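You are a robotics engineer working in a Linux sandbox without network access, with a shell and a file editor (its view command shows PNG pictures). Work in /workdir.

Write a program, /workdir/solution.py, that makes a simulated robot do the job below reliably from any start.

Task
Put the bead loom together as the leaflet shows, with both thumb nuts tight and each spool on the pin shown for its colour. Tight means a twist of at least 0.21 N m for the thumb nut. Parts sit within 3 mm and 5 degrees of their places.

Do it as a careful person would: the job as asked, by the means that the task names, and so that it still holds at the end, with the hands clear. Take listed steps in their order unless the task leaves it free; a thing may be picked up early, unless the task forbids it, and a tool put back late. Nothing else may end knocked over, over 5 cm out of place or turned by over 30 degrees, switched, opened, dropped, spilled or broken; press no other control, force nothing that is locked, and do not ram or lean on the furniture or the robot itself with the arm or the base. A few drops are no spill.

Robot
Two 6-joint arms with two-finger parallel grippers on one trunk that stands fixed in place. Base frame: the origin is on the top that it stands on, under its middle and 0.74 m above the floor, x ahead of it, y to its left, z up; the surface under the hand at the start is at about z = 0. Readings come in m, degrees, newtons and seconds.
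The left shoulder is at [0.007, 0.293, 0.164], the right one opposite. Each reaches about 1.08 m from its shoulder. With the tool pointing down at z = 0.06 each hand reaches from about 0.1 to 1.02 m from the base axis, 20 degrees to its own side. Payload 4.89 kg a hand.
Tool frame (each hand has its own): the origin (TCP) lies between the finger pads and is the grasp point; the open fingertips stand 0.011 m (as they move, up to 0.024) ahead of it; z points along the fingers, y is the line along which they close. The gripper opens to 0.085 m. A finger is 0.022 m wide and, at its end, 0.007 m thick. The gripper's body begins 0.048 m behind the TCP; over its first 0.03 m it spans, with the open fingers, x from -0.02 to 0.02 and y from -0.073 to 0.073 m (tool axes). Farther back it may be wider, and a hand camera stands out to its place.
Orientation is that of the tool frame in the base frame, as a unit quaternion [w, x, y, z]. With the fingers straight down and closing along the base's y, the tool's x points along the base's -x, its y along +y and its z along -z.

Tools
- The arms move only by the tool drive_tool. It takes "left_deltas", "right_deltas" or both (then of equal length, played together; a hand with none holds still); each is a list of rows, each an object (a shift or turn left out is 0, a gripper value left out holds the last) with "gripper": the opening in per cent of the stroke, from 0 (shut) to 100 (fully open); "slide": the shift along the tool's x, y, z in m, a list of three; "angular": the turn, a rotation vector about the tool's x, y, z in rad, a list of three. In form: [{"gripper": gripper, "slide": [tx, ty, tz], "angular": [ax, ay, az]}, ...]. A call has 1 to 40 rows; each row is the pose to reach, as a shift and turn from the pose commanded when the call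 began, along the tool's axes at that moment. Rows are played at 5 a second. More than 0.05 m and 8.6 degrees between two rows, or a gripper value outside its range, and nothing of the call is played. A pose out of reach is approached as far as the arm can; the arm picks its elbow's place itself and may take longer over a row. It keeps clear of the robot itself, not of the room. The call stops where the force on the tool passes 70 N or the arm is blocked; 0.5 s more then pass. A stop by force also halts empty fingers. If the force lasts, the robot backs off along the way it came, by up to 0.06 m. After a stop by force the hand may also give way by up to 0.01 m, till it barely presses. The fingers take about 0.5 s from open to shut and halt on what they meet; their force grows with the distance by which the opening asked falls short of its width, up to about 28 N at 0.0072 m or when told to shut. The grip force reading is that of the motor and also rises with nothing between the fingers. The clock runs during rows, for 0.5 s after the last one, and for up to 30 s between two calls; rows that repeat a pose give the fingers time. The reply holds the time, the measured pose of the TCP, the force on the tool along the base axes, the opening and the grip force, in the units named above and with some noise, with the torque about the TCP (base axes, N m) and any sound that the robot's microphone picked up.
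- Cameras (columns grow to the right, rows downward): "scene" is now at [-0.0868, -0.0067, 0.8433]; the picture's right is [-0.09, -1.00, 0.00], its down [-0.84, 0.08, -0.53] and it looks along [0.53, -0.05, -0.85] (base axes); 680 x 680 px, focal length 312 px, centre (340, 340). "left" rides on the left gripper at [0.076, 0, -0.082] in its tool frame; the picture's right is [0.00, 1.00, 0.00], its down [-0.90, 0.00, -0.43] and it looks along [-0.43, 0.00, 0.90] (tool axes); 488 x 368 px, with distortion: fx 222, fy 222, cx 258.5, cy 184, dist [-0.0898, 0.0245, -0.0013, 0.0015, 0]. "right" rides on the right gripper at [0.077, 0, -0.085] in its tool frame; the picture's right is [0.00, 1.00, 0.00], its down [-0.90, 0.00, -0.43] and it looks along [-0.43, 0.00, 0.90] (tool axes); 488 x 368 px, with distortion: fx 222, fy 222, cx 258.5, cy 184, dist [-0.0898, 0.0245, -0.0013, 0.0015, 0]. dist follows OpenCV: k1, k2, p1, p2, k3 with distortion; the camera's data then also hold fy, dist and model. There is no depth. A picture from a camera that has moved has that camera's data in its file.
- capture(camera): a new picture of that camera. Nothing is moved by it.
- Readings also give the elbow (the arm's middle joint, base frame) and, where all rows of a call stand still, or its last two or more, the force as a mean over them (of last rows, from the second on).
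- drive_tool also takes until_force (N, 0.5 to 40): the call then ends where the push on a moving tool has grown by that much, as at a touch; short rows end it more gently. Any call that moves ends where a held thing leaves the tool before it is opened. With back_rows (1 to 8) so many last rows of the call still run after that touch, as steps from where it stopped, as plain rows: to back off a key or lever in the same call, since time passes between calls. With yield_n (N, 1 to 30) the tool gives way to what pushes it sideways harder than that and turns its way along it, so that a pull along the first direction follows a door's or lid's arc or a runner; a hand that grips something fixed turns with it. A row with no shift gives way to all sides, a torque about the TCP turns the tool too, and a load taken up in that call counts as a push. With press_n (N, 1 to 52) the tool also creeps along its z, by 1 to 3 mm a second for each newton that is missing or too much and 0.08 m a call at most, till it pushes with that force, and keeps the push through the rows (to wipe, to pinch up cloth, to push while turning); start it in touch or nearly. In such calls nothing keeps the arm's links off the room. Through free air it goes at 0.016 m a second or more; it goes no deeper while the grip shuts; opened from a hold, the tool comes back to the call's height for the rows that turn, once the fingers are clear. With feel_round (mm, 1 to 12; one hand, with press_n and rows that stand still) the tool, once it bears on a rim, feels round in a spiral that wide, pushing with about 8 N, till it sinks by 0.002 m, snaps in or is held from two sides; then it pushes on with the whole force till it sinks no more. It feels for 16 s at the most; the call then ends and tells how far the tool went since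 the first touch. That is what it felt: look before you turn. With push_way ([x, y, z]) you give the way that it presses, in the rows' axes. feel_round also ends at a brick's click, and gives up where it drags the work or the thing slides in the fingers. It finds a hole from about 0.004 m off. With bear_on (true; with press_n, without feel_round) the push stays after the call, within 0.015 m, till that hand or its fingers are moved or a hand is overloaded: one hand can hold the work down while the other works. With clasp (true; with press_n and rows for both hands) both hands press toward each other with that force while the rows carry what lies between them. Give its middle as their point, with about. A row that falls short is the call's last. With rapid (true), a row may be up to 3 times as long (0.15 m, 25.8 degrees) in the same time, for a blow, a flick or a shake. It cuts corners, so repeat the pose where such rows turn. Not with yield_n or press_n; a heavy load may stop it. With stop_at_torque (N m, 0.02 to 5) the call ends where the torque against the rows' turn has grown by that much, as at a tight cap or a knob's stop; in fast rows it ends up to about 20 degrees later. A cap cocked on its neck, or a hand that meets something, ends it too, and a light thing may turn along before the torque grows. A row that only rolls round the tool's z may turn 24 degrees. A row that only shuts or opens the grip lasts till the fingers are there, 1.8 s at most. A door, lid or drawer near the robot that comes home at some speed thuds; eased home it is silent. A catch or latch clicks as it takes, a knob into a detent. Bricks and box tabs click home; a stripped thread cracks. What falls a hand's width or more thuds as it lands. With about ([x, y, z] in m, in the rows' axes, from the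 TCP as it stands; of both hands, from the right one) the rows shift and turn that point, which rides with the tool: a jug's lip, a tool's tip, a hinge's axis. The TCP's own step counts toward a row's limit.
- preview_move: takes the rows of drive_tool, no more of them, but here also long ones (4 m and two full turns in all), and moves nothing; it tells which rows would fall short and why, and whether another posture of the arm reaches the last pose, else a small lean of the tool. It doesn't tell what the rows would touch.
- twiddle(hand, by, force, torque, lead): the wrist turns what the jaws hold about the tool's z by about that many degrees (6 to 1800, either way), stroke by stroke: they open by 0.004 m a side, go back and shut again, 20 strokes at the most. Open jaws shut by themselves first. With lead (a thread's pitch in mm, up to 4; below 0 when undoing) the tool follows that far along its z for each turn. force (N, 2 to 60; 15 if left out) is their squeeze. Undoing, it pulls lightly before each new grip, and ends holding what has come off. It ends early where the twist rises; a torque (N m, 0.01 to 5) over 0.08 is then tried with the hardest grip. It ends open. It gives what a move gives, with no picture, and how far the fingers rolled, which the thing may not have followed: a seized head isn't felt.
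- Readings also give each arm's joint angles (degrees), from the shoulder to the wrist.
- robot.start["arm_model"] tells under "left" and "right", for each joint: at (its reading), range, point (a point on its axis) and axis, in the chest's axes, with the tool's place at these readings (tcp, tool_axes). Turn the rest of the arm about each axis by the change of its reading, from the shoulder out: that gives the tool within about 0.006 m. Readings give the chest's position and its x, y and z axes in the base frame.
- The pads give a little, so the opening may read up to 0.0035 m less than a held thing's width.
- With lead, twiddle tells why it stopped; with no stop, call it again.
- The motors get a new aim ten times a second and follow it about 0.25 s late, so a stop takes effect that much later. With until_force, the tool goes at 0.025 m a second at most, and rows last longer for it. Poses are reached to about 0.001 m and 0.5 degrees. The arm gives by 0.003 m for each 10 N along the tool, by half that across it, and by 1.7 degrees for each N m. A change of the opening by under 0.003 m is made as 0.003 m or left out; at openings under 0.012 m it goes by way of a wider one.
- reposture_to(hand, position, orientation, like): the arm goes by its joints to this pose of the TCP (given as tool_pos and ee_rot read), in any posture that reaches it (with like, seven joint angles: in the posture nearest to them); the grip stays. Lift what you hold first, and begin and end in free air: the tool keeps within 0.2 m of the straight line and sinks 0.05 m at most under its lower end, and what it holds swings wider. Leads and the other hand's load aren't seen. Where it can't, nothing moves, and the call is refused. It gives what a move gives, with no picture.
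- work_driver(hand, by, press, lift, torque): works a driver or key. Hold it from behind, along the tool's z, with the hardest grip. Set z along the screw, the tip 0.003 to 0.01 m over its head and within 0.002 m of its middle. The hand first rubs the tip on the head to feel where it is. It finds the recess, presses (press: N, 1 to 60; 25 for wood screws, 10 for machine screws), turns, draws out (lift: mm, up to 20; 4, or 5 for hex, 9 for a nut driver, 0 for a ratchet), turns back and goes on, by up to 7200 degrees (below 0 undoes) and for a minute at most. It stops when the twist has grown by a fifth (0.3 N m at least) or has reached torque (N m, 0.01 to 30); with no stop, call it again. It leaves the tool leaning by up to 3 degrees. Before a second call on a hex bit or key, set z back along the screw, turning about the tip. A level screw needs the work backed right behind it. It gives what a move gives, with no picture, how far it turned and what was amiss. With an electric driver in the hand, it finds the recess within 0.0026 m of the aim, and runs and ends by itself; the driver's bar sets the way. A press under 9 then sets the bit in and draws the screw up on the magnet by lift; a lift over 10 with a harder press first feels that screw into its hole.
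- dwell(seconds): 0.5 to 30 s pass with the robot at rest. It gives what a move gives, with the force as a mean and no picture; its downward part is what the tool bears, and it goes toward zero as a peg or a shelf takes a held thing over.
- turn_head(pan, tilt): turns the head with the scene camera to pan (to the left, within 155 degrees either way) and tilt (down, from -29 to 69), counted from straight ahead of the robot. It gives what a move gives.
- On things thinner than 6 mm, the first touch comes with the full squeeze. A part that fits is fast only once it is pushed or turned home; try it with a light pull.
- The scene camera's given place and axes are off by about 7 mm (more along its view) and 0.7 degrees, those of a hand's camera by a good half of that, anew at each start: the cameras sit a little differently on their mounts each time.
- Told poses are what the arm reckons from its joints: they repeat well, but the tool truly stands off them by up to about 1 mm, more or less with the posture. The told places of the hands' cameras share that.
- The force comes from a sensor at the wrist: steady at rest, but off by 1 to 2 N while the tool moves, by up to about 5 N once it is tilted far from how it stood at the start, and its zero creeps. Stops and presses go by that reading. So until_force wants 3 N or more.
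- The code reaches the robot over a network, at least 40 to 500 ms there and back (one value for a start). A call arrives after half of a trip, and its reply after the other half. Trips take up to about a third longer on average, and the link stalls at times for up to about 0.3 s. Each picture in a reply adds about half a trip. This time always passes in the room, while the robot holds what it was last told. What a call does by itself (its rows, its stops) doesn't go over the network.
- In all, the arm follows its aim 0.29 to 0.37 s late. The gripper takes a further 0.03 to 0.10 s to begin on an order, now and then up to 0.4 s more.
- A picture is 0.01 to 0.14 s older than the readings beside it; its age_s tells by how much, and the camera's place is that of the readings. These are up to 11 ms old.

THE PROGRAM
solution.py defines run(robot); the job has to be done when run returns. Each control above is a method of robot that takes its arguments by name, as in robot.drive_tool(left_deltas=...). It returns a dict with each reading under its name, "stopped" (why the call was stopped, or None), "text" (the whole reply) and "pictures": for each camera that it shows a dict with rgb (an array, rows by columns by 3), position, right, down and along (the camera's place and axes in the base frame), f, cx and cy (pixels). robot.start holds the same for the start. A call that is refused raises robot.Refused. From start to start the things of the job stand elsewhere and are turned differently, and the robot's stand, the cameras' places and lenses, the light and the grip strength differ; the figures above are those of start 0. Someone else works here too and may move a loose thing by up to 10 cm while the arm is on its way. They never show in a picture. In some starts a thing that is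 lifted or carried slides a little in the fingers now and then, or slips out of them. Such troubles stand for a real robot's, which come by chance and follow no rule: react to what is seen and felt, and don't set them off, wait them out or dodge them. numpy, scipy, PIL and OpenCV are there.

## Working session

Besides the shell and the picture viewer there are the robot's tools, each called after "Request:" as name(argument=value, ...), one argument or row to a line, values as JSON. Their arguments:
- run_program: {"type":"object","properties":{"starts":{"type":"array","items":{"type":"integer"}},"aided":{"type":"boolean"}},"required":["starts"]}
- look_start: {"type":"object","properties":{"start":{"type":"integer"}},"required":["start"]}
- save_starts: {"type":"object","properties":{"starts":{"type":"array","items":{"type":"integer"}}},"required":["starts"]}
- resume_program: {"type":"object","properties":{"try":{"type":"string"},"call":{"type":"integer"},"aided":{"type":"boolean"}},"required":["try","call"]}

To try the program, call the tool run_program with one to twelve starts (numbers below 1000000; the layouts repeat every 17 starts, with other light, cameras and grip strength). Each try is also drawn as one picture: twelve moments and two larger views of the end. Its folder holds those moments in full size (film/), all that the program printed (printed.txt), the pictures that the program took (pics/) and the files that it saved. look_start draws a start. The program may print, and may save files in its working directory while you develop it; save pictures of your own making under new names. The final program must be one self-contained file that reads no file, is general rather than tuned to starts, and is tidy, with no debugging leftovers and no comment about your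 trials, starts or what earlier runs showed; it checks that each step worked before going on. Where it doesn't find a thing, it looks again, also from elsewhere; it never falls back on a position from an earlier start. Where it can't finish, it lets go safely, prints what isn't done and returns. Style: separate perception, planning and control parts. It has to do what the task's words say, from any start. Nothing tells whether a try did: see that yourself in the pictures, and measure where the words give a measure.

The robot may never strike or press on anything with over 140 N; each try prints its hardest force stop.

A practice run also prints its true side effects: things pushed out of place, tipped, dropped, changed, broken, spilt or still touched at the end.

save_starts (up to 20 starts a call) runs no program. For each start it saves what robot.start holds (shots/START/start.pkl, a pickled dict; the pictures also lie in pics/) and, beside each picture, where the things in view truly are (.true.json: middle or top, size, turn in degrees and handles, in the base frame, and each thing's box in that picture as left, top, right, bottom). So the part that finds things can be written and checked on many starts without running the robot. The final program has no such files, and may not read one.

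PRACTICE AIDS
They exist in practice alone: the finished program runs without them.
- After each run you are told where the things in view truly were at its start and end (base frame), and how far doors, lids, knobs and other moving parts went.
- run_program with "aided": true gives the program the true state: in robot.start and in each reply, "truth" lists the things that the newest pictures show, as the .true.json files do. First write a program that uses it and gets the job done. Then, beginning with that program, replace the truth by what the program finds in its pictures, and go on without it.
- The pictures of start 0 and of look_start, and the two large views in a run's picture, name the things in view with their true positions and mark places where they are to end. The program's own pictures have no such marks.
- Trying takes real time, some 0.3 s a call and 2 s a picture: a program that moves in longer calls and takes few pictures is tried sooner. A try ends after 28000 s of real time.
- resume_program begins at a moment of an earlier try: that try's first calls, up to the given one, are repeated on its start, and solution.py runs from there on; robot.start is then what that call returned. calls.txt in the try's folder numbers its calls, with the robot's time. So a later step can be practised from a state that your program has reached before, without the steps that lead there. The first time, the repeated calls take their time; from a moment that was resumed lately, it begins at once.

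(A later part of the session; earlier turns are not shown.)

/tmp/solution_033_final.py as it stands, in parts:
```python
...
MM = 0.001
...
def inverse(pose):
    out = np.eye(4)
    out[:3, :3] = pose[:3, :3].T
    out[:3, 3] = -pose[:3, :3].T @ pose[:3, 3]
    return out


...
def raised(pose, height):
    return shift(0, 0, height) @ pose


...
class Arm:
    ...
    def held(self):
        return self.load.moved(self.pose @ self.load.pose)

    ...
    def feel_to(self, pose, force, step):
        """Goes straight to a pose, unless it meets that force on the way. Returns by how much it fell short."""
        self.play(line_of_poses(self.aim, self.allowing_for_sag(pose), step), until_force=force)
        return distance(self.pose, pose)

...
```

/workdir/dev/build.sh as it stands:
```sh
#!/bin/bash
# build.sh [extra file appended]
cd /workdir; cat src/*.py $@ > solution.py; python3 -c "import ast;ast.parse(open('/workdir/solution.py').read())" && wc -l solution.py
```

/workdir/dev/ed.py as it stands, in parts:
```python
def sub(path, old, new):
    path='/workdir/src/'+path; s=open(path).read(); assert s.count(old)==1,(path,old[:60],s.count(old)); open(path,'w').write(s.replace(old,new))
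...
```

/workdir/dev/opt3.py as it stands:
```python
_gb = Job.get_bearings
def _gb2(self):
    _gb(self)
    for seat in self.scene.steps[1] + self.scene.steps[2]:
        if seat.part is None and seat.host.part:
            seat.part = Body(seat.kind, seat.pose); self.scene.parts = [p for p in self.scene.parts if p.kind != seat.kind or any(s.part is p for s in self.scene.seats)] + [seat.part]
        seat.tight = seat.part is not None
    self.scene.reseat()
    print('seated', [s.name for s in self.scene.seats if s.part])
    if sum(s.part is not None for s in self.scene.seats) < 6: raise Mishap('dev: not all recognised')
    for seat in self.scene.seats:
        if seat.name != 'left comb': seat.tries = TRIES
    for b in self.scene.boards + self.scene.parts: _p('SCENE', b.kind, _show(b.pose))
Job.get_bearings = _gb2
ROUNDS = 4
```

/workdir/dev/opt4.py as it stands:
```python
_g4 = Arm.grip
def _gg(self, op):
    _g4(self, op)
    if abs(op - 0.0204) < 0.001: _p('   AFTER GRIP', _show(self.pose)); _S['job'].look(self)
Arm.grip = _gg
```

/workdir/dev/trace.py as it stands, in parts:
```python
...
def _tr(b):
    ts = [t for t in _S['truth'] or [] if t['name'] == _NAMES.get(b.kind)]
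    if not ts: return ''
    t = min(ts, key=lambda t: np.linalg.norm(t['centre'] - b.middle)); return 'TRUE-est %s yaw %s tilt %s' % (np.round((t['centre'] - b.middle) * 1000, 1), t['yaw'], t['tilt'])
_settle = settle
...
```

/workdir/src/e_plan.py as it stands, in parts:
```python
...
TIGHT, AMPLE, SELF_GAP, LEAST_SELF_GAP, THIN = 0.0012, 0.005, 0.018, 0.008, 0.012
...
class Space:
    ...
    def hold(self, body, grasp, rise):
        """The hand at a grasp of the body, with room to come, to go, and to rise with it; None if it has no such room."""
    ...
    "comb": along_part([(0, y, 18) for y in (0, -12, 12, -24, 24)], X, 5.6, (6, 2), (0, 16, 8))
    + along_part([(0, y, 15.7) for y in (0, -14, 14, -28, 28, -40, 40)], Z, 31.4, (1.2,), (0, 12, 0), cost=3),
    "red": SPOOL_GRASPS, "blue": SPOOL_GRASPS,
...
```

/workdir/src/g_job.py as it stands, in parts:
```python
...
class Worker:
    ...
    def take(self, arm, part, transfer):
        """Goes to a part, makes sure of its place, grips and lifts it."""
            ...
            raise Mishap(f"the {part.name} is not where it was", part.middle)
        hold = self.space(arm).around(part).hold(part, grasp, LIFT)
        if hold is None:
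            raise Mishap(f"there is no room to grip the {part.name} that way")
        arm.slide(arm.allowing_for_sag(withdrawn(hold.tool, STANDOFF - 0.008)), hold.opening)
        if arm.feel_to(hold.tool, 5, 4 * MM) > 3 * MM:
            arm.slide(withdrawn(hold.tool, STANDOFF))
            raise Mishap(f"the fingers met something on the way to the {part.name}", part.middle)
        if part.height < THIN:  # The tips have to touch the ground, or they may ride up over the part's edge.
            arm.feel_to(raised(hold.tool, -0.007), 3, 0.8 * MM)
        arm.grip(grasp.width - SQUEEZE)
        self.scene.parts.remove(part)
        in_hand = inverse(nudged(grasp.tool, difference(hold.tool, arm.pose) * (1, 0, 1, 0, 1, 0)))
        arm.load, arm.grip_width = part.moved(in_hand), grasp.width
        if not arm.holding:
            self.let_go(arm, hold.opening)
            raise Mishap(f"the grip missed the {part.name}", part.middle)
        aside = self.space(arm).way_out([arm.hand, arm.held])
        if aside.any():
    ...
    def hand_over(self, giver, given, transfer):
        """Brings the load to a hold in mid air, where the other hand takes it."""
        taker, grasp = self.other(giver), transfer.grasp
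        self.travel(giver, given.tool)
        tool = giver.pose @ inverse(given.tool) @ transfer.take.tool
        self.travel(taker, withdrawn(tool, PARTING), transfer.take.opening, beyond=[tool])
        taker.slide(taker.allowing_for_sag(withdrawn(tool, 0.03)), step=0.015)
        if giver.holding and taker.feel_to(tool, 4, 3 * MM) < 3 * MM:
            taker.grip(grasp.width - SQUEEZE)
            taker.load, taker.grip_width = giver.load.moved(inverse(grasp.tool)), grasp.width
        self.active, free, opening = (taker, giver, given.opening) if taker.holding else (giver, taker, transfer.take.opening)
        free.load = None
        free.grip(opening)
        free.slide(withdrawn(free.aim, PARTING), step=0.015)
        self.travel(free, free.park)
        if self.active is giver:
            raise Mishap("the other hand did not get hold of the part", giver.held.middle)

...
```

```bash
cd /workdir; cat > /tmp/e3.py <<'EOF'
exec(open('/workdir/dev/ed.py').read())
sub('e_plan.py', 'Z, 31.4, (1.2,), (0, 12, 0), cost=3)', 'Z, 31.4, (1.2, -1.4), (2, 12, 0), cost=3)')
sub('g_job.py', 'tool = giver.pose @ inverse(given.tool) @ transfer.take.tool', 'tool = giver.held.pose @ grasp.tool')
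sub('g_job.py', '''        if part.height < THIN:  # The tips have to touch the ground, or they may ride up over the part's edge.
            arm.feel_to(raised(hold.tool, -0.007), 3, 0.8 * MM)
''', '''        if part.height < THIN:  # The tips have to touch the ground, or they may ride up over the part's edge.
            arm.feel_to(raised(hold.tool, -0.009), 3, 0.8 * MM)
''')
EOF
python3 /tmp/e3.py; export OMP_NUM_THREADS=1 OPENBLAS_NUM_THREADS=1; (python3 dev/t42.py 035_start159 0,0,0 -10,0,0 -10,10,0 0,15,0 -10,15,30 -20,-20,-30 > /tmp/o1 2>&1 & python3 dev/t42.py 035_start159 -10,0,60 -10,-10,90 -10,-10,120 -20,20,20 -15,-30,-45 -10,30,-40 > /tmp/o2 2>&1; wait); cat /tmp/o1 /tmp/o2 | sed -e 's/air \[[^]]*\] \[[^]]*\]//'
```

```text
ok   0,0,0 HANDL c3 w31/6 15/0  .... 2s | R c0 w6 0/0 2s
ok   -10,0,0 HANDL c3 w31/6 15/0  .... 2s | R c0 w6 0/0 2s
ok   -10,10,0 HANDL c3 w31/6 15/0  .... 1s | R c0 w6 0/0 2s
ok   0,15,0 HANDL c3 w31/6 15/0  .... 1s | R c0 w6 0/0 2s
ok   -10,15,30 HANDL c1 w31/6 0/15  .... 1s | R c0 w6 0/0 2s
ok   -20,-20,-30 HANDL c3 w31/6 15/0  .... 2s | R c0 w6 0/0 2s
ok   -10,0,60 HANDL c3 w31/6 15/0  .... 1s | R c0 w6 0/0 2s
ok   -10,-10,90 HANDL c3 w31/6 15/15  .... 1s | R c0 w6 0/0 2s
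ok   -10,-10,120 HANDL c3 w31/6 15/0  .... 3s | R c0 w6 0/0 4s
ok   -20,20,20 HANDL c3 w31/6 15/15  .... 1s | R c0 w6 0/0 2s
ok   -15,-30,-45 HANDL c3 w31/6 15/0  .... 1s | R c0 w6 0/0 2s
ok   -10,30,-40 HANDL c3 w31/6 15/0  .... 1s | R c0 w6 0/0 2s
```

```bash
cd /workdir; dev/build.sh dev/trace.py dev/opt3.py dev/opt4.py
```

```text
2488 solution.py
```

Request:
resume_program(
  try="033_start159",
  call=415,
  aided=true,
)

```text
start 159: the program ran to its end; ended at 1094 s after 116 calls; force stops 0; side effects: none; picture: runs/037_start159/film.png
truly, at the start (base frame, m): loom bed middle [0.268, -0.026, 0.024], turned -94.0 degrees; end frame middle [0.335, 0.222, 0.044], turned 0.0 degrees; warp roller middle [0.335, 0.314, 0.021], turned -90.0 degrees; spring comb middle [0.335, 0.38, 0.025], turned -90.0 degrees; end frame middle [0.359, -0.281, 0.044], turned -81.0 degrees; warp roller middle [0.335, -0.384, 0.021], turned -90.0 degrees; spring comb middle [0.335, -0.45, 0.025], turned -90.0 degrees; thread spool middle [0.226, -0.353, 0.027], turned -102.0 degrees; bead dish middle [0.229, -0.422, 0.019], turned -90.0 degrees; thumb nut middle [0.207, -0.242, 0.017], turned -127.0 degrees; leaflet middle [0.529, -0.032, 0.133], turned -89.0 degrees; parts board middle [0.295, -0.36, 0.009], turned -90.0 degrees; parts board middle [0.295, 0.29, 0.009], turned -90.0 degrees
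truly, at the end (base frame, m): loom bed middle [0.27, -0.026, 0.024], turned -95.0 degrees; end frame middle [0.281, 0.088, 0.053], turned 84.0 degrees; warp roller middle [0.283, 0.12, 0.068], turned -96.0 degrees; spring comb middle [0.282, 0.095, 0.088], turned -96.0 degrees; thread spool middle [0.201, 0.358, 0.027], turned 172.0 degrees; end frame middle [0.26, -0.141, 0.053], turned -95.0 degrees; warp roller middle [0.257, -0.173, 0.068], turned -95.0 degrees; spring comb middle [0.335, -0.45, 0.025], turned -90.0 degrees; thread spool middle [0.226, -0.353, 0.027], turned -102.0 degrees; bead dish middle [0.229, -0.422, 0.019], turned -90.0 degrees; thumb nut middle [0.278, 0.058, 0.036], turned 101.0 degrees; thumb nut middle [0.263, -0.111, 0.036], turned -98.0 degrees; parts board middle [0.295, -0.36, 0.009], turned -90.0 degrees; parts board middle [0.303, 0.286, 0.009], turned -90.0 degrees; leaflet middle [0.529, -0.032, 0.133], turned -89.0 degrees
seated ['left end frame', 'right end frame', 'left thumb nut', 'right thumb nut', 'left roller', 'right roller']
Not done: right comb, red spool, blue spool, bead dish
```

```bash
cd /workdir; awk '$1+0>=54' runs/037_start159/trace.txt | grep -v -e " find " -e rapid -e " plan .*None" | sed -e 's/TRUE-est/T/; s/  */ /g' | cut -c1-180 | head -70; ls runs/037_start159/pics | grep png | tail -n +13 | tr '\n' ' '
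```

```text
 55 978 glance comb 0.56 214 (278.7,369.1,11.5 y123.3 t90.0)
 58 983 settle2 comb 0.62 367 [-0.03 -0.10 -0.06|-0.6 0.0 -0.0] (278.8,369.1,11.5 y12.0 t90.0) T [-0.3 0.2 0.5] yaw -130.0 tilt 90
 59 985 play l 2 {} (295.4,339.2,71.1 y147.3 t14.9) e [-0.05 -0.21 -0.11] F [-0.5 -1.2 0.9] Tz -0.05 op 47.2 
 60 988 play l 10 {'until_force': 5} (288.0,345.1,35.9 y147.5 t14.9) e [0.25 0.03 0.05] F [-0.4 -1.1 0.4] Tz -0.03 op 47.2 
 61 990 play l 12 {'until_force': 3} (287.7,345.0,32.2 y147.5 t14.9) e [ 0.09 0.02 -0.01] F [-0.1 -1.2 1.2] Tz -0.03 op 47.2 stopped in row..ose now lies on the row's line, as far 
 62 992 grip 20 -> 31.2 F [ 0.9 -2.4 5.4] 40.7
 62 992 AFTER GRIP (288.2,344.7,34.0 y147.5 t15.0)
 64 994 play l 4 {} (287.2,345.3,56.8 y147.4 t15.3) e [-0.21 0.16 -0.2 ] F [-0.1 -1.2 -0.6] Tz -0.05 op 31.2 
 64 994 ## hand_over
 66 1001 play l 25 {} (314.0,20.4,220.7 y-179.7 t45.0) e [0.31 0.07 0.17] F [2.2 0.7 0.9] Tz -0.24 op 31.2 
 69 1006 play r 7 {} (288.0,-39.2,237.7 y-168.9 t44.8) e [-0.1 0.24 -0.18] F [0.2 0.9 0.3] Tz 0.06 op 17.9 
 70 1009 play r 10 {'until_force': 4} (288.1,-19.1,217.6 y-168.9 t44.8) e [ 0.01 -0.1 0.35] F [-0.1 0.8 0.1] Tz 0.01 op 17.9 
 71 1011 grip -5 -> 5.9 F [0.1 0.4 0.4] 39.8
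 72 1012 grip 43 -> 43.7 F [2.2 0.6 1.8] 0.1
 73 1015 play l 9 {} (313.6,98.1,298.2 y180.0 t45.2) e [ 0.24 -0.02 -0.05] F [2.2 0.6 1.4] Tz -0.25 op 43.7 
 75 1018 put comb lean 0 (136.0,-176.0,0.0 y0.0 t0.0)
 77 1026 play r 36 {} (135.1,-163.4,55.3 y90.0 t0.4) e [-0.45 0.3 -0.57] F [ 0.1 -0.6 0.4] Tz 0.01 op 5.9 
 78 1026 sight comb 0.61/62 load [-0.00 0.00 -0.00|-0.0 -0.0 -0.0] T [-0. 3.3 -3.5] yaw 0.0 tilt 4
 79 1028 play r 2 {} (135.9,-164.0,52.8 y90.0 t0.2) e [-0.27 0.15 -0.11] F [ 0.3 -0.2 0. ] Tz 0.01 op 5.9 
 80 1031 play r 17 {'until_force': 4} (136.4,-163.3,45.9 y89.8 t0.5) e [0.09 0.42 0.01] F [0.2 0.1 0. ] Tz 0.01 op 5.9 stopped in row..ose now lies on the row's line, as far along 
 80 1031 lower comb at [0.4 0.7 5.46]
 81 1032 grip 22 -> 21.8 F [ 0.3 -0.5 -0.2] 0.0
 82 1034 play r 5 {} (136.0,-163.6,91.0 y89.9 t0.3) e [-0.11 -0.05 0.05] F [ 0.1 -0.5 -0.2] Tz 0.00 op 21.8 
 82 1034 ## fill left comb
 82 1034 plan comb (136.5,-175.6,5.6 y-0.2 t0.5) -> (281.8,94.3,72.0 y84.4 t0.0) cost 0.1 g0.0 w6 take (136.4,-175.3,42.0 y-90.2 t0.5) put (281.8,94.3,108.5 y174.4 t0.0) op 22/22 0
 86 1040 glance comb 0.59 194 (136.5,-175.6,5.6 y179.8 t0.5)
 89 1044 settle2 comb 0.66 332 [0.47 -1.92 -4.56|-0.1 -1.8 0.5] (136.0,-173.8,1.0 y-179.7 t1.7) T [-0.5 1.7 -0.7] yaw 0.0 tilt 0
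 90 1046 play r 2 {} (138.1,-173.5,74.6 y-90.0 t1.7) e [-0.01 -0.18 0.17] F [ 0. -0.6 -0.1] Tz 0.01 op 21.1 
 91 1049 play r 10 {'until_force': 5} (137.3,-173.0,37.6 y-89.7 t1.7) e [0.14 0.09 0.17] F [-0.2 -0.2 0.3] Tz 0.03 op 21.1 
 92 1051 grip -5 -> 5.9 F [-0.3 -0.5 0.6] 40.4
 93 1052 play r 4 {} (137.1,-172.8,62.3 y-89.5 t1.7) e [-0.03 0.15 -0.06] F [ 0.2 -0.7 -1.4] Tz 0.02 op 5.9 
 93 1052 put left comb lean 0 (281.8,94.3,72.0 y84.4 t0.0)
 95 1059 play r 24 {} (282.8,94.4,141.1 y174.3 t0.2) e [ 0.3 0.09 -0.04] F [ 0.2 -0.4 -0.8] Tz 0.02 op 5.9 
 96 1059 track True ['0.97/154', '0.80/163', '0.91/99'] bed [0.41 0.45 -0.05|0.0 -0.0 0.4] seat [-0.24 0.44 0.01|-0.0 0.0 -0.0] T [-0.3 1.5 0.2] yaw -95.0 tilt 0
 96 1059 sight comb 0.37/46 load [0.00 0.00 -0.00|0.0 0.0 -0.0] T [ 0.5 0.6 -1.1] yaw -96.0 tilt 0
 97 1061 play r 2 {} (282.3,93.4,136.6 y174.3 t0.2) e [ 0.45 -0.27 -0.31] F [ 0.1 -0.4 -1. ] Tz 0.02 op 5.9 
 98 1064 play r 30 {'until_force': 4} (281.7,94.2,124.1 y174.3 t0.2) e [ 0.03 0.15 -0.02] F [ 0. -0.6 -1.3] Tz 0.01 op 5.9 stopped in row..ose now lies on the row's line, as far al
 99 1068 pressed by 14.7 F [1.2 0.4 4.5] op 5.9
 99 1068 lower comb at [-0.21 0.57 0.62]
100 1070 grip 22 -> 21.8 F [ 0. -0.3 0.1] 0.0
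101 1072 play r 5 {} (281.2,94.3,152.1 y174.3 t0.3) e [-0.24 -0.06 -1.15] F [-0.1 -0.5 -0.4] Tz -0.01 op 21.8 
101 1072 ## check left comb
105 1076 track True ['0.96/158', '0.80/177', '0.93/108'] bed [0.03 0.26 0.04|-0.0 0.0 0.0] seat [-0.11 -0.37 0.12|0.0 -0.1 -0.1] T [-0.5 1.6 0.2] yaw -95.0 tilt 0
105 1076 settle2 comb 0.81 243 [-0.08 -1.02 -0.01|-0.0 -0.0 -0.1] (282.7,93.8,72.2 y84.1 t0.1) T [-0.7 1.3 0.1] yaw -96.0 tilt 0
105 1076 ## review
114 1088 settle3 comb 0.79 397 [0.30 0.08 0.08|-0.0 -0.0 -0.6] (281.9,94.3,72.3 y84.1 t0.0) T [0.1 0.7 0. ] yaw -96.0 tilt 0
114 1088 ## stand_clear
116 1094 END
512_left.png 516_left.png 519_left.png 522_left.png 525_left.png 530_left.png 546_right.png 554_right.png 557_right.png 564_right.png 571_right.png 574_right.png 577_right.png 580_right.png 583_right.png 
```

```bash
cd /workdir; ls dev/opt*; cat dev/opt.py dev/opt1.py 2>/dev/null | head -20; cp -r src /tmp/src_037; cat > dev/opt5.py <<'EOF'
_FAST = True
_MODES = [(('frame', 'comb'), ['comb', 'comb', 'comb']), (('frame', 'roller', 'comb'), ['roller', 'comb', 'comb']), (('frame', 'nut', 'comb'), ['nut', 'comb', 'comb']),
          (('frame', 'red', 'blue', 'dish'), ['frame', 'red', 'blue', 'dish'])]
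EOF
dev/build.sh dev/trace.py dev/opt5.py
```

```text
dev/opt.py
dev/opt2.py
dev/opt3.py
dev/opt4.py
_MODES = [(('frame', 'nut'), [])]
2471 solution.py
```

Request:
run_program(
  starts=[161,162,163,164,165,166,167,168],
  aided=true,
)

```text
start 161: the program ran to its end; ended at 476 s after 284 calls; force stops 0; side effects: none; picture: runs/038_start161/film.png
truly, at the start (base frame, m): loom bed middle [0.281, -0.074, 0.024], turned -89.0 degrees; end frame middle [0.383, 0.182, 0.044], turned 1.0 degrees; warp roller middle [0.273, 0.272, 0.02], turned 89.0 degrees; spring comb middle [0.38, 0.34, 0.025], turned -89.0 degrees; thread spool middle [0.308, 0.313, 0.027], turned 3.0 degrees; end frame middle [0.385, -0.342, 0.044], turned 0.0 degrees; warp roller middle [0.385, -0.434, 0.021], turned -90.0 degrees; spring comb middle [0.385, -0.5, 0.025], turned -90.0 degrees; thread spool middle [0.3, -0.403, 0.027], turned -101.0 degrees; bead dish middle [0.273, -0.46, 0.019], turned 76.0 degrees; thumb nut middle [0.42, 0.071, 0.008], turned 79.0 degrees; thumb nut middle [0.25, -0.305, 0.017], turned 134.0 degrees; leaflet middle [0.574, -0.079, 0.133], turned -90.0 degrees; parts board middle [0.341, 0.249, 0.009], turned -89.0 degrees; parts board middle [0.345, -0.41, 0.009], turned -90.0 degrees
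truly, at the end (base frame, m): loom bed middle [0.281, -0.074, 0.024], turned -89.0 degrees; end frame middle [0.279, 0.041, 0.053], turned 91.0 degrees; warp roller middle [0.273, 0.279, 0.02], turned 89.0 degrees; spring comb middle [0.283, -0.196, 0.088], turned -89.0 degrees; thread spool middle [0.308, 0.317, 0.027], turned 3.0 degrees; end frame middle [0.283, -0.189, 0.053], turned -89.0 degrees; warp roller middle [0.386, -0.433, 0.021], turned -91.0 degrees; spring comb middle [0.28, 0.048, 0.088], turned -89.0 degrees; thread spool middle [0.301, -0.402, 0.027], turned -101.0 degrees; bead dish middle [0.274, -0.459, 0.019], turned 76.0 degrees; thumb nut middle [0.42, 0.071, 0.008], turned 79.0 degrees; thumb nut middle [0.252, -0.304, 0.017], turned 133.0 degrees; parts board middle [0.347, -0.409, 0.009], turned -91.0 degrees; parts board middle [0.341, 0.255, 0.009], turned -88.0 degrees; club t-shirt middle [0.292, 0.689, 0.04], its own corners (two of the hem, then the upper outer ends) [[0.28, 0.725, 0.006], [0.266, 0.701, 0.006], [0.31, 0.617, 0.005], [0.226, 0.792, 0.005]], the middle of its top edge [0.319, 0.746, 0.008], 19% lying open; leaflet middle [0.574, -0.079, 0.133], turned -90.0 degrees
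Trying again: DEV DROP comb.
Trying again: DEV DROP comb.
Trying again: DEV DROP comb.
Trying again: the right arm was stopped: stopped in row 4 (right hand): the held thing left the tool; the commanded pose is now the measured one.
Not done: left thumb nut, right thumb nut, left roller, right roller, red spool, blue spool, bead dish

start 162: the program ran to its end; ended at 654 s after 364 calls; force stops 0; side effects: none; picture: runs/038_start162/film.png
truly, at the start (base frame, m): loom bed middle [0.27, 0.053, 0.024], turned -84.0 degrees; end frame middle [0.335, 0.322, 0.044], turned 0.0 degrees; warp roller middle [0.335, 0.414, 0.021], turned -90.0 degrees; spring comb middle [0.335, 0.48, 0.025], turned -90.0 degrees; thread spool middle [0.23, 0.421, 0.027], turned 160.0 degrees; end frame middle [0.371, -0.215, 0.044], turned -172.0 degrees; warp roller middle [0.331, -0.289, 0.021], turned -87.0 degrees; spring comb middle [0.335, -0.355, 0.025], turned -87.0 degrees; thread spool middle [0.381, -0.072, 0.018], turned 48.0 degrees; bead dish middle [0.227, -0.333, 0.019], turned -87.0 degrees; thumb nut middle [0.228, 0.331, 0.017], turned -103.0 degrees; thumb nut middle [0.225, -0.195, 0.017], turned -61.0 degrees; leaflet middle [0.52, 0.065, 0.133], turned -90.0 degrees; parts board middle [0.289, -0.268, 0.009], turned -87.0 degrees; leaflet middle [0.519, -0.265, 0.813], turned -90.0 degrees
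truly, at the end (base frame, m): loom bed middle [0.269, 0.052, 0.024], turned -84.0 degrees; end frame middle [0.258, 0.167, 0.053], turned 95.0 degrees; warp roller middle [0.255, 0.199, 0.068], turned -85.0 degrees; spring comb middle [0.257, 0.173, 0.088], turned -85.0 degrees; thread spool middle [0.23, 0.421, 0.027], turned 160.0 degrees; end frame middle [0.28, -0.063, 0.053], turned -85.0 degrees; warp roller middle [0.283, -0.094, 0.068], turned -85.0 degrees; spring comb middle [0.28, -0.07, 0.088], turned -85.0 degrees; thread spool middle [0.381, -0.072, 0.018], turned 48.0 degrees; bead dish middle [0.227, -0.334, 0.019], turned -87.0 degrees; thumb nut middle [0.228, 0.331, 0.017], turned -103.0 degrees; thumb nut middle [0.225, -0.196, 0.017], turned -61.0 degrees; parts board middle [0.295, 0.39, 0.009], turned -90.0 degrees; parts board middle [0.289, -0.268, 0.009], turned -87.0 degrees; leaflet middle [0.52, 0.065, 0.133], turned -90.0 degrees
Trying again: DEV DROP roller.
Trying again: DEV DROP comb.
Trying again: the comb is not where it was.
Trying again: DEV DROP comb.
Not done: left thumb nut, right thumb nut, red spool, blue spool, bead dish

start 163: the program ran to its end; ended at 651 s after 349 calls; force stops 0; side effects: none; picture: runs/038_start163/film.png
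truly, at the start (base frame, m): loom bed middle [0.321, -0.095, 0.024], turned 94.0 degrees; end frame middle [0.423, 0.173, 0.044], turned 169.0 degrees; warp roller middle [0.432, 0.263, 0.021], turned -89.0 degrees; spring comb middle [0.431, 0.329, 0.025], turned -89.0 degrees; thread spool middle [0.346, 0.307, 0.027], turned 49.0 degrees; end frame middle [0.435, -0.342, 0.044], turned 0.0 degrees; warp roller middle [0.438, -0.47, 0.021], turned -87.0 degrees; spring comb middle [0.435, -0.5, 0.025], turned -90.0 degrees; thread spool middle [0.357, -0.381, 0.027], turned 79.0 degrees; bead dish middle [0.329, -0.472, 0.019], turned -90.0 degrees; thumb nut middle [0.313, 0.246, 0.017], turned 6.0 degrees; thumb nut middle [0.349, -0.322, 0.017], turned 111.0 degrees; leaflet middle [0.621, -0.036, 0.133], turned -91.0 degrees; parts board middle [0.395, -0.41, 0.009], turned -90.0 degrees; parts board middle [0.393, 0.238, 0.009], turned -89.0 degrees
truly, at the end (base frame, m): loom bed middle [0.322, -0.095, 0.024], turned 94.0 degrees; end frame middle [0.314, 0.02, 0.053], turned 94.0 degrees; warp roller middle [0.432, 0.263, 0.021], turned -89.0 degrees; spring comb middle [0.328, 0.041, 0.069], turned -103.0 degrees; thread spool middle [0.346, 0.307, 0.027], turned 49.0 degrees; end frame middle [0.33, -0.21, 0.053], turned -87.0 degrees; warp roller middle [0.438, -0.472, 0.021], turned -87.0 degrees; spring comb middle [0.331, -0.216, 0.088], turned 94.0 degrees; thread spool middle [0.357, -0.381, 0.027], turned 79.0 degrees; bead dish middle [0.329, -0.472, 0.019], turned -90.0 degrees; thumb nut middle [0.313, 0.246, 0.017], turned 6.0 degrees; thumb nut middle [0.349, -0.322, 0.017], turned 111.0 degrees; parts board middle [0.395, -0.41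, 0.009], turned -90.0 degrees; parts board middle [0.393, 0.238, 0.009], turned -89.0 degrees
Trying again: DEV DROP comb.
Trying again: DEV DROP comb.
Trying again: DEV DROP comb.
Trying again: the right comb does not go in.
Not done: left thumb nut, right thumb nut, left roller, right roller, right comb, red spool, blue spool, bead dish

start 164: the program ran to its end; ended at 453 s after 251 calls; force stops 0; side effects: none; picture: runs/038_start164/film.png
truly, at the start (base frame, m): loom bed middle [0.237, -0.039, 0.024], turned -94.0 degrees; end frame middle [0.341, 0.237, 0.044], turned -65.0 degrees; warp roller middle [0.194, 0.356, 0.02], turned 55.0 degrees; spring comb middle [0.335, 0.38, 0.025], turned -90.0 degrees; thread spool middle [0.347, 0.124, 0.018], turned 129.0 degrees; end frame middle [0.335, -0.292, 0.044], turned 0.0 degrees; warp roller middle [0.335, -0.384, 0.021], turned -90.0 degrees; spring comb middle [0.335, -0.45, 0.025], turned -90.0 degrees; thread spool middle [0.215, -0.318, 0.027], turned -156.0 degrees; bead dish middle [0.229, -0.422, 0.019], turned -90.0 degrees; thumb nut middle [0.195, 0.213, 0.017], turned -156.0 degrees; thumb nut middle [0.223, -0.275, 0.017], turned 90.0 degrees; leaflet middle [0.524, -0.067, 0.133], turned -88.0 degrees; parts board middle [0.295, -0.36, 0.009], turned -90.0 degrees; leaflet middle [0.519, -0.365, 0.813], turned -90.0 degrees
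truly, at the end (base frame, m): loom bed middle [0.238, -0.039, 0.024], turned -94.0 degrees; end frame middle [0.245, 0.075, 0.053], turned 87.0 degrees; spring comb middle [0.335, 0.38, 0.025], turned -90.0 degrees; thread spool middle [0.271, -0.079, 0.036], turned -1.0 degrees; end frame middle [0.23, -0.153, 0.053], turned -94.0 degrees; warp roller middle [0.335, -0.384, 0.021], turned -90.0 degrees; spring comb middle [0.335, -0.45, 0.025], turned -90.0 degrees; thread spool middle [0.276, -0.004, 0.036], turned 110.0 degrees; bead dish middle [0.214, -0.037, 0.028], turned 18.0 degrees; thumb nut middle [0.195, 0.213, 0.017], turned -156.0 degrees; thumb nut middle [0.223, -0.275, 0.017], turned 90.0 degrees; parts board middle [0.295, -0.36, 0.009], turned -90.0 degrees; parts board middle [0.295, 0.29, 0.009], turned -90.0 degrees; leaflet middle [0.524, -0.067, 0.133], turned -88.0 degrees; club t-shirt middle [0.242, 0.739, 0.04], its own corners (two of the hem, then the upper outer ends) [[0.23, 0.775, 0.006], [0.216, 0.751, 0.006], [0.261, 0.667, 0.005], [0.176, 0.841, 0.005]], the middle of its top edge [0.269, 0.796, 0.008], 19% lying open
Trying again: DEV DROP frame.
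Trying again: DEV DROP blue.
Trying again: DEV DROP red.
Trying again: DEV DROP dish.
Not done: left thumb nut, right thumb nut, left roller, right roller, left comb, right comb

start 165: the program ran to its end; ended at 1029 s after 456 calls; force stops 0; side effects: none; picture: runs/038_start165/film.png
truly, at the start (base frame, m): loom bed middle [0.255, -0.024, 0.024], turned 103.0 degrees; end frame middle [0.301, 0.216, 0.044], turned 176.0 degrees; warp roller middle [0.335, 0.314, 0.021], turned -90.0 degrees; spring comb middle [0.335, 0.38, 0.025], turned -90.0 degrees; thread spool middle [0.209, 0.216, 0.027], turned 157.0 degrees; end frame middle [0.335, -0.292, 0.044], turned 0.0 degrees; warp roller middle [0.335, -0.384, 0.021], turned -90.0 degrees; spring comb middle [0.335, -0.45, 0.025], turned -90.0 degrees; thread spool middle [0.236, -0.35, 0.027], turned 70.0 degrees; thumb nut middle [0.243, 0.348, 0.017], turned -124.0 degrees; thumb nut middle [0.206, -0.232, 0.013], turned -34.0 degrees; leaflet middle [0.526, -0.053, 0.133], turned -90.0 degrees; parts board middle [0.295, -0.36, 0.009], turned -90.0 degrees; parts board middle [0.295, 0.29, 0.009], turned -90.0 degrees
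truly, at the end (base frame, m): loom bed middle [0.255, -0.023, 0.024], turned 103.0 degrees; end frame middle [0.231, 0.09, 0.053], turned 103.0 degrees; warp roller middle [0.333, 0.337, 0.021], turned -89.0 degrees; spring comb middle [0.283, -0.141, 0.088], turned 102.0 degrees; thread spool middle [0.209, 0.237, 0.027], turned 158.0 degrees; end frame middle [0.281, -0.134, 0.053], turned -78.0 degrees; warp roller middle [0.333, -0.384, 0.021], turned -89.0 degrees; spring comb middle [0.229, 0.096, 0.088], turned -77.0 degrees; thread spool middle [0.233, -0.35, 0.027], turned 71.0 degrees; bead dish middle [0.203, -0.423, 0.019], turned -2.0 degrees; thumb nut middle [0.24, 0.37, 0.017], turned -123.0 degrees; thumb nut middle [0.203, -0.232, 0.012], turned -55.0 degrees; parts board middle [0.292, -0.359, 0.009], turned -89.0 degrees; parts board middle [0.293, 0.312, 0.009], turned -89.0 degrees; leaflet middle [0.528, -0.053, 0.133], turned -89.0 degrees; club t-shirt middle [0.241, 0.739, 0.04], its own corners (two of the hem, then the upper outer ends) [[0.23, 0.775, 0.006], [0.216, 0.751, 0.006], [0.26, 0.667, 0.005], [0.176, 0.842, 0.005]], the middle of its top edge [0.269, 0.796, 0.008], 19% lying open
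Trying again: DEV DROP comb.
Trying again: DEV DROP comb.
Trying again: DEV DROP comb.
Not done: left thumb nut, right thumb nut, left roller, right roller, red spool, blue spool, bead dish

start 166: the program ran to its end; ended at 468 s after 261 calls; force stops 0; side effects: none; picture: runs/038_start166/film.png
truly, at the start (base frame, m): loom bed middle [0.244, -0.024, 0.024], turned -91.0 degrees; end frame middle [0.335, 0.222, 0.044], turned 0.0 degrees; warp roller middle [0.335, 0.314, 0.021], turned -90.0 degrees; spring comb middle [0.335, 0.38, 0.025], turned -90.0 degrees; thread spool middle [0.2, 0.362, 0.027], turned 125.0 degrees; end frame middle [0.332, -0.284, 0.044], turned -1.0 degrees; warp roller middle [0.331, -0.376, 0.021], turned -91.0 degrees; spring comb middle [0.329, -0.442, 0.025], turned -91.0 degrees; thumb nut middle [0.198, 0.281, 0.017], turned -88.0 degrees; thumb nut middle [0.221, -0.265, 0.017], turned 89.0 degrees; leaflet middle [0.529, -0.066, 0.133], turned -90.0 degrees; parts board middle [0.291, -0.351, 0.009], turned -91.0 degrees; parts board middle [0.295, 0.29, 0.009], turned -90.0 degrees
truly, at the end (base frame, m): loom bed middle [0.246, -0.023, 0.024], turned -92.0 degrees; end frame middle [0.25, 0.092, 0.053], turned 88.0 degrees; warp roller middle [0.252, 0.124, 0.068], turned -91.0 degrees; spring comb middle [0.251, 0.099, 0.088], turned -92.0 degrees; end frame middle [0.243, -0.138, 0.053], turned -92.0 degrees; warp roller middle [0.242, -0.169, 0.068], turned -92.0 degrees; spring comb middle [0.243, -0.145, 0.088], turned -92.0 degrees; thread spool middle [0.22, -0.325, 0.027], turned -91.0 degrees; bead dish middle [0.224, -0.412, 0.019], turned -91.0 degrees; thumb nut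 middle [0.198, 0.282, 0.017], turned -88.0 degrees; thumb nut middle [0.221, -0.265, 0.017], turned 89.0 degrees; parts board middle [0.291, -0.351, 0.009], turned -91.0 degrees; parts board middle [0.295, 0.291, 0.009], turned -90.0 degrees; leaflet middle [0.529, -0.066, 0.133], turned -90.0 degrees; club t-shirt middle [0.241, 0.739, 0.04], its own corners (two of the hem, then the upper outer ends) [[0.23, 0.775, 0.006], [0.216, 0.751, 0.006], [0.26, 0.667, 0.005], [0.176, 0.842, 0.005]], the middle of its top edge [0.269, 0.796, 0.008], 19% lying open
Trying again: DEV DROP roller.
Trying again: DEV DROP comb.
Trying again: DEV DROP comb.
Not done: left thumb nut, right thumb nut, red spool, blue spool, bead dish

start 167: the program ran to its end; ended at 409 s after 216 calls; force stops 0; side effects: none; picture: runs/038_start167/film.png
truly, at the start (base frame, m): loom bed middle [0.254, -0.082, 0.024], turned -93.0 degrees; end frame middle [0.335, 0.172, 0.044], turned 0.0 degrees; warp roller middle [0.335, 0.264, 0.021], turned -90.0 degrees; spring comb middle [0.335, 0.33, 0.025], turned -90.0 degrees; thread spool middle [0.194, 0.217, 0.027], turned -17.0 degrees; end frame middle [0.327, -0.347, 0.044], turned -4.0 degrees; warp roller middle [0.32, -0.439, 0.021], turned -94.0 degrees; spring comb middle [0.314, -0.505, 0.025], turned -94.0 degrees; thread spool middle [0.239, -0.368, 0.027], turned 51.0 degrees; bead dish middle [0.211, -0.469, 0.019], turned -94.0 degrees; thumb nut middle [0.218, 0.266, 0.017], turned 32.0 degrees; thumb nut middle [0.205, -0.299, 0.017], turned 164.0 degrees; leaflet middle [0.523, -0.085, 0.133], turned -88.0 degrees; parts board middle [0.281, -0.412, 0.009], turned -94.0 degrees; parts board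 middle [0.295, 0.24, 0.009], turned -90.0 degrees
truly, at the end (base frame, m): loom bed middle [0.254, -0.082, 0.024], turned -93.0 degrees; end frame middle [0.26, 0.032, 0.053], turned 87.0 degrees; warp roller middle [0.262, 0.064, 0.068], turned -93.0 degrees; end frame middle [0.249, -0.197, 0.053], turned -93.0 degrees; warp roller middle [0.248, -0.229, 0.068], turned -93.0 degrees; spring comb middle [0.36, -0.243, 0.016], turned -180.0 degrees; thread spool middle [0.239, -0.368, 0.027], turned 51.0 degrees; bead dish middle [0.211, -0.468, 0.019], turned -95.0 degrees; thumb nut middle [0.206, -0.299, 0.017], turned 164.0 degrees; parts board middle [0.283, -0.417, 0.009], turned -95.0 degrees; leaflet middle [0.523, -0.085, 0.133], turned -88.0 degrees
Trying again: DEV DROP roller.
Trying again: DEV DROP comb.
Trying again: the left arm finds no way.
Trying again: the left arm finds no way.
Trying again: the left arm finds no way.
Trying again: the left arm finds no way.
Trying again: the left arm finds no way.
Trying again: the left arm finds no way.
Trying again: the left arm finds no way.
Trying again: the left arm finds no way.
Trying again: the left arm finds no way.
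Trying again: the left arm finds no way.
Trying again: the left arm finds no way.
Trying again: the left arm finds no way.
Trying again: the left arm finds no way.
Trying again: the left arm finds no way.
Trying again: the left arm finds no way.
Trying again: the left arm finds no way.
Trying again: the left arm finds no way.
Trying again: the left arm finds no way.
Trying again: the left arm finds no way.
Trying again: the left arm finds no way.
Trying again: the left arm finds no way.
Trying again: the left arm finds no way.
Trying again: the left arm finds no way.
Trying again: the left arm finds no way.
Trying again: the left arm finds no way.
Trying again: the left arm finds no way.
Trying again: the left arm finds no way.
Trying again: the left arm finds no way.
Trying again: the left arm finds no way.
Trying again: the left arm finds no way.
Trying again: the left arm finds no way.
Trying again: the left arm finds no way.
Trying again: the left arm finds no way.
Trying again: the left arm finds no way.
Trying again: the left arm finds no way.
Trying again: the left arm finds no way.
Trying again: the left arm finds no way.
Trying again: the left arm finds no way.
Trying again: the left arm finds no way.
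Trying again: the left arm finds no way.
Trying again: the left arm finds no way.
Trying again: the left arm finds no way.
Trying again: the left arm finds no way.
Trying again: the left arm finds no way.
Not done: left thumb nut, right thumb nut, left comb, right comb, red spool, blue spool, bead dish

start 168: the program ran to its end; ended at 531 s after 298 calls; force stops 0; side effects: none; picture: runs/038_start168/film.png
truly, at the start (base frame, m): loom bed middle [0.24, -0.103, 0.024], turned -130.0 degrees; end frame middle [0.335, 0.172, 0.044], turned 0.0 degrees; warp roller middle [0.335, 0.264, 0.021], turned -90.0 degrees; spring comb middle [0.335, 0.33, 0.025], turned -90.0 degrees; thread spool middle [0.247, 0.086, 0.013], turned -6.0 degrees; end frame middle [0.335, -0.342, 0.044], turned 0.0 degrees; warp roller middle [0.335, -0.434, 0.021], turned -90.0 degrees; spring comb middle [0.335, -0.5, 0.025], turned -90.0 degrees; thread spool middle [0.242, -0.387, 0.027], turned -23.0 degrees; bead dish middle [0.229, -0.472, 0.019], turned -90.0 degrees; thumb nut middle [0.227, 0.282, 0.017], turned 75.0 degrees; thumb nut middle [0.202, -0.319, 0.017], turned 58.0 degrees; leaflet middle [0.526, -0.1, 0.133], turned -89.0 degrees; parts board middle [0.295, -0.41, 0.009], turned -90.0 degrees; parts board middle [0.295, 0.24, 0.009], turned -90.0 degrees
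truly, at the end (base frame, m): loom bed middle [0.239, -0.104, 0.024], turned -130.0 degrees; end frame middle [0.313, -0.016, 0.053], turned 50.0 degrees; warp roller middle [0.335, 0.264, 0.021], turned -90.0 degrees; spring comb middle [0.318, -0.011, 0.088], turned -130.0 degrees; thread spool middle [0.247, 0.086, 0.013], turned -6.0 degrees; end frame middle [0.165, -0.192, 0.053], turned -130.0 degrees; warp roller middle [0.332, -0.433, 0.021], turned -89.0 degrees; spring comb middle [0.16, -0.198, 0.088], turned 50.0 degrees; thread spool middle [0.239, -0.385, 0.027], turned -22.0 degrees; bead dish middle [0.226, -0.47, 0.019], turned -89.0 degrees; thumb nut middle [0.294, -0.039, 0.042], turned 125.0 degrees; thumb nut middle [0.185, -0.169, 0.042], turned 154.0 degrees; parts board middle [0.291, -0.408, 0.009], turned -89.0 degrees; parts board middle [0.295, 0.24, 0.009], turned -90.0 degrees; leaflet middle [0.526, -0.1, 0.133], turned -89.0 degrees; club t-shirt middle [0.242, 0.689, 0.04], its own corners (two of the hem, then the upper outer ends) [[0.23, 0.725, 0.006], [0.216, 0.701, 0.006], [0.26, 0.617, 0.005], [0.176, 0.792, 0.005]], the middle of its top edge [0.269, 0.746, 0.008], 19% lying open
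Trying again: DEV DROP nut.
Trying again: the right arm was stopped: stopped in row 1 (right hand): the held thing left the tool; the commanded pose is now the measured one.
Trying again: DEV DROP comb.
Not done: left roller, right roller, red spool, blue spool, bead dish
```

```bash
cd /workdir; n=$(grep -n "DEV DROP comb" runs/038_start167/trace.txt | head -1 | cut -d: -f1); tail -n +$n runs/038_start167/trace.txt | grep -v -e " find " -e " plan .*None" | sed -e 's/TRUE-est/T/; s/  */ /g' | cut -c1-200 | head -64 | tail -48
```

```text
180 338 play r 13 {'rapid': True} (311.5,-499.8,172.6 y-70.1 t8.1) e [-0.09 -0.02 -0.27] F [-0.1 0. -0.3] Tz -0.01 op 85.1 
183 342 play r 14 {'rapid': True} (292.9,-486.6,172.4 y-179.8 t8.1) e [ 0.11 -0.08 -0.37] F [-0.5 0.1 -0.4] Tz -0.03 op 85.1 
186 346 play r 13 {'rapid': True} (312.1,-473.3,173.0 y69.8 t8.1) e [ 0.21 -0.08 -0.07] F [ 0.2 0.3 -0.4] Tz 0.00 op 85.1 
187 346 settle3 roller 0.00 0 [0.00 0.00 0.00|0.0 0.0 0.0] (262.0,66.0,68.4 y87.3 t0.1) T [-0. -2. -0.4] yaw -93.0 tilt 99
187 346 settle3 roller 0.00 0 [0.00 0.00 0.00|0.0 0.0 0.0] (248.1,-227.6,68.4 y-92.7 t0.1) T [-0.1 -1.4 -0.4] yaw -93.0 tilt 9
187 346 ## fill right comb
189 357 play r 4 {'rapid': True} (305.2,-442.2,120.9 y94.8 t10.1) e [-0.07 0.31 0.19] F [0. 0.4 0.4] Tz 0.00 op 85.1 
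190 357 glance comb 0.46 194 (310.0,-495.9,11.8 y16.3 t90.0)
192 361 play r 14 {'rapid': True} (286.8,-481.9,79.0 y-175.1 t15.0) e [-0.01 0.13 -0.24] F [-0.2 0.6 0. ] Tz 0.00 op 42.1 
193 361 settle2 comb 0.60 348 [0.03 -0.68 0.09|0.2 0.0 -0.0] (310.7,-495.7,11.8 y-10.9 t90.0) T [-1.3 0.1 0.2] yaw 96.0 tilt 90
194 363 play r 2 {} (285.8,-483.1,72.7 y-175.2 t15.0) e [ 0.19 -0.44 0.34] F [-0.4 0.9 0. ] Tz 0.01 op 42.1 
195 366 play r 10 {'until_force': 5} (275.8,-482.8,35.1 y-175.0 t14.9) e [ 0.05 -0.18 -0.3 ] F [-0.6 0.2 -0.6] Tz -0.02 op 42.1 
196 368 play r 11 {'until_force': 3} (275.8,-482.4,33.2 y-175.0 t14.9) e [ 0.01 0.12 -0. ] F [-0.5 0.2 0.2] Tz -0.01 op 42.1 stopped in row..ose now lies on the row's line, as far along as the tool go
197 369 grip 20 -> 31.5 F [-0.4 0.1 1.7] 31.8
198 371 play r 4 {} (275.9,-482.5,58.2 y-175.1 t14.9) e [ 0.06 0.01 -0. ] F [-0.2 0.4 -2. ] Tz 0.01 op 31.5 
198 371 ## hand_over
200 378 play r 31 {} (262.1,-9.8,209.1 y-179.9 t44.9) e [ 0.4 0.29 -0.5 ] F [-0.8 -0.7 -2.8] Tz -0.02 op 31.5 
202 381 play l 9 {'rapid': True} (298.7,95.4,294.6 y169.4 t44.9) e [-0.39 0.16 -0.24] F [0. 0.5 1.2] Tz -0.01 op 17.3 
203 384 play l 7 {} (299.6,38.1,238.8 y169.4 t45.1) e [-0.38 -0.08 -0.01] F [-0.6 0.7 1.7] Tz 0.05 op 17.3 
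204 387 play l 10 {'until_force': 4} (300.2,17.0,217.5 y169.4 t45.1) e [-0.16 -0.14 0.05] F [-0.7 0.5 1.8] Tz 0.07 op 17.3 
205 388 grip -5 -> 6.0 F [-0.4 0.2 1.9] 30.7
206 389 grip 43 -> 43.7 F [-0.8 -0.5 -1.6] 0.0
207 392 play r 9 {} (261.5,-87.4,286.9 y-180.0 t44.9) e [ 0.15 0.21 -0.27] F [-0.7 -0.5 -1.9] Tz -0.02 op 43.7 
209 395 play r 9 {'rapid': True} (359.3,-380.6,280.7 y180.0 t0.0) e [-0.35 -0.3 0.35] F [-0.6 0.7 -0.5] Tz 0.01 op 43.7 
209 395 put comb lean 0 (360.0,-244.0,0.0 y0.0 t0.0)
211 401 play l 22 {} (359.5,-244.0,55.9 y89.8 t0.0) e [-0.25 -0. -0.27] F [-0.1 -0.7 0.8] Tz 0.03 op 6.0 
212 401 sight comb 0.63/44 load [0.00 -0.00 0.00|-0.0 -0.0 0.0] T [ 0.5 1. -0.2] yaw 180.0 tilt 1
213 402 play l 2 {} (359.6,-244.4,52.5 y89.8 t0.0) e [-0.32 -0.2 -0.1 ] F [-0.3 -0.5 0.3] Tz 0.02 op 6.0 
214 406 play l 16 {'until_force': 4} (359.8,-244.0,40.7 y90.3 t0.2) e [-0.19 -0.03 0. ] F [-0.4 -0.6 1.3] Tz 0.00 op 6.0 stopped in row..ose now lies on the row's line, as far along as the tool got
214 406 lower comb at [-0.2 -0. 0.26]
215 407 grip 16 -> 16.1 F [-0.5 -0.7 0.4] 0.0
216 409 play l 4 {} (360.2,-244.1,85.5 y90.3 t0.2) e [ 0.11 -0.03 -0.1 ] F [ 0. -0.6 -0.5] Tz 0.00 op 16.1 
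216 409 ## fill left comb
216 409 plan comb (335.1,330.2,10.0 y90.3 t0.9) -> (260.8,41.1,72.4 y87.3 t0.1) cost 0.0 g0.0 w6 take (335.1,329.7,46.5 y-179.7 t0.9) put (260.9,41.1,108.8 y177.3 t0.1) op 22/22 0.1s
216 409 MISHAP the left arm finds no way
216 409 MISHAP the left arm finds no way
216 409 ## recover
216 409 ## fill left comb
216 409 plan comb (335.1,330.2,10.0 y90.3 t0.9) -> (260.8,41.1,72.4 y87.3 t0.1) cost 1.6 g0.6 w6 take (347.1,329.8,46.5 y-179.7 t0.9) put (272.9,40.5,108.8 y177.3 t0.1) op 22/22 0.3s
216 409 MISHAP the left arm finds no way
216 409 MISHAP the left arm finds no way
216 409 ## recover
216 409 ## fill left comb
216 409 plan comb (335.1,330.2,10.0 y90.3 t0.9) -> (260.8,41.1,72.4 y87.3 t0.1) cost 3.0 g1.0 w6 take (323.1,329.6,50.5 y-179.7 t0.9) put (248.9,41.6,112.8 y177.3 t0.1) op 22/22 0.5s
216 409 MISHAP the left arm finds no way
216 409 MISHAP the left arm finds no way
216 409 ## recover
216 409 ## fill left comb
```

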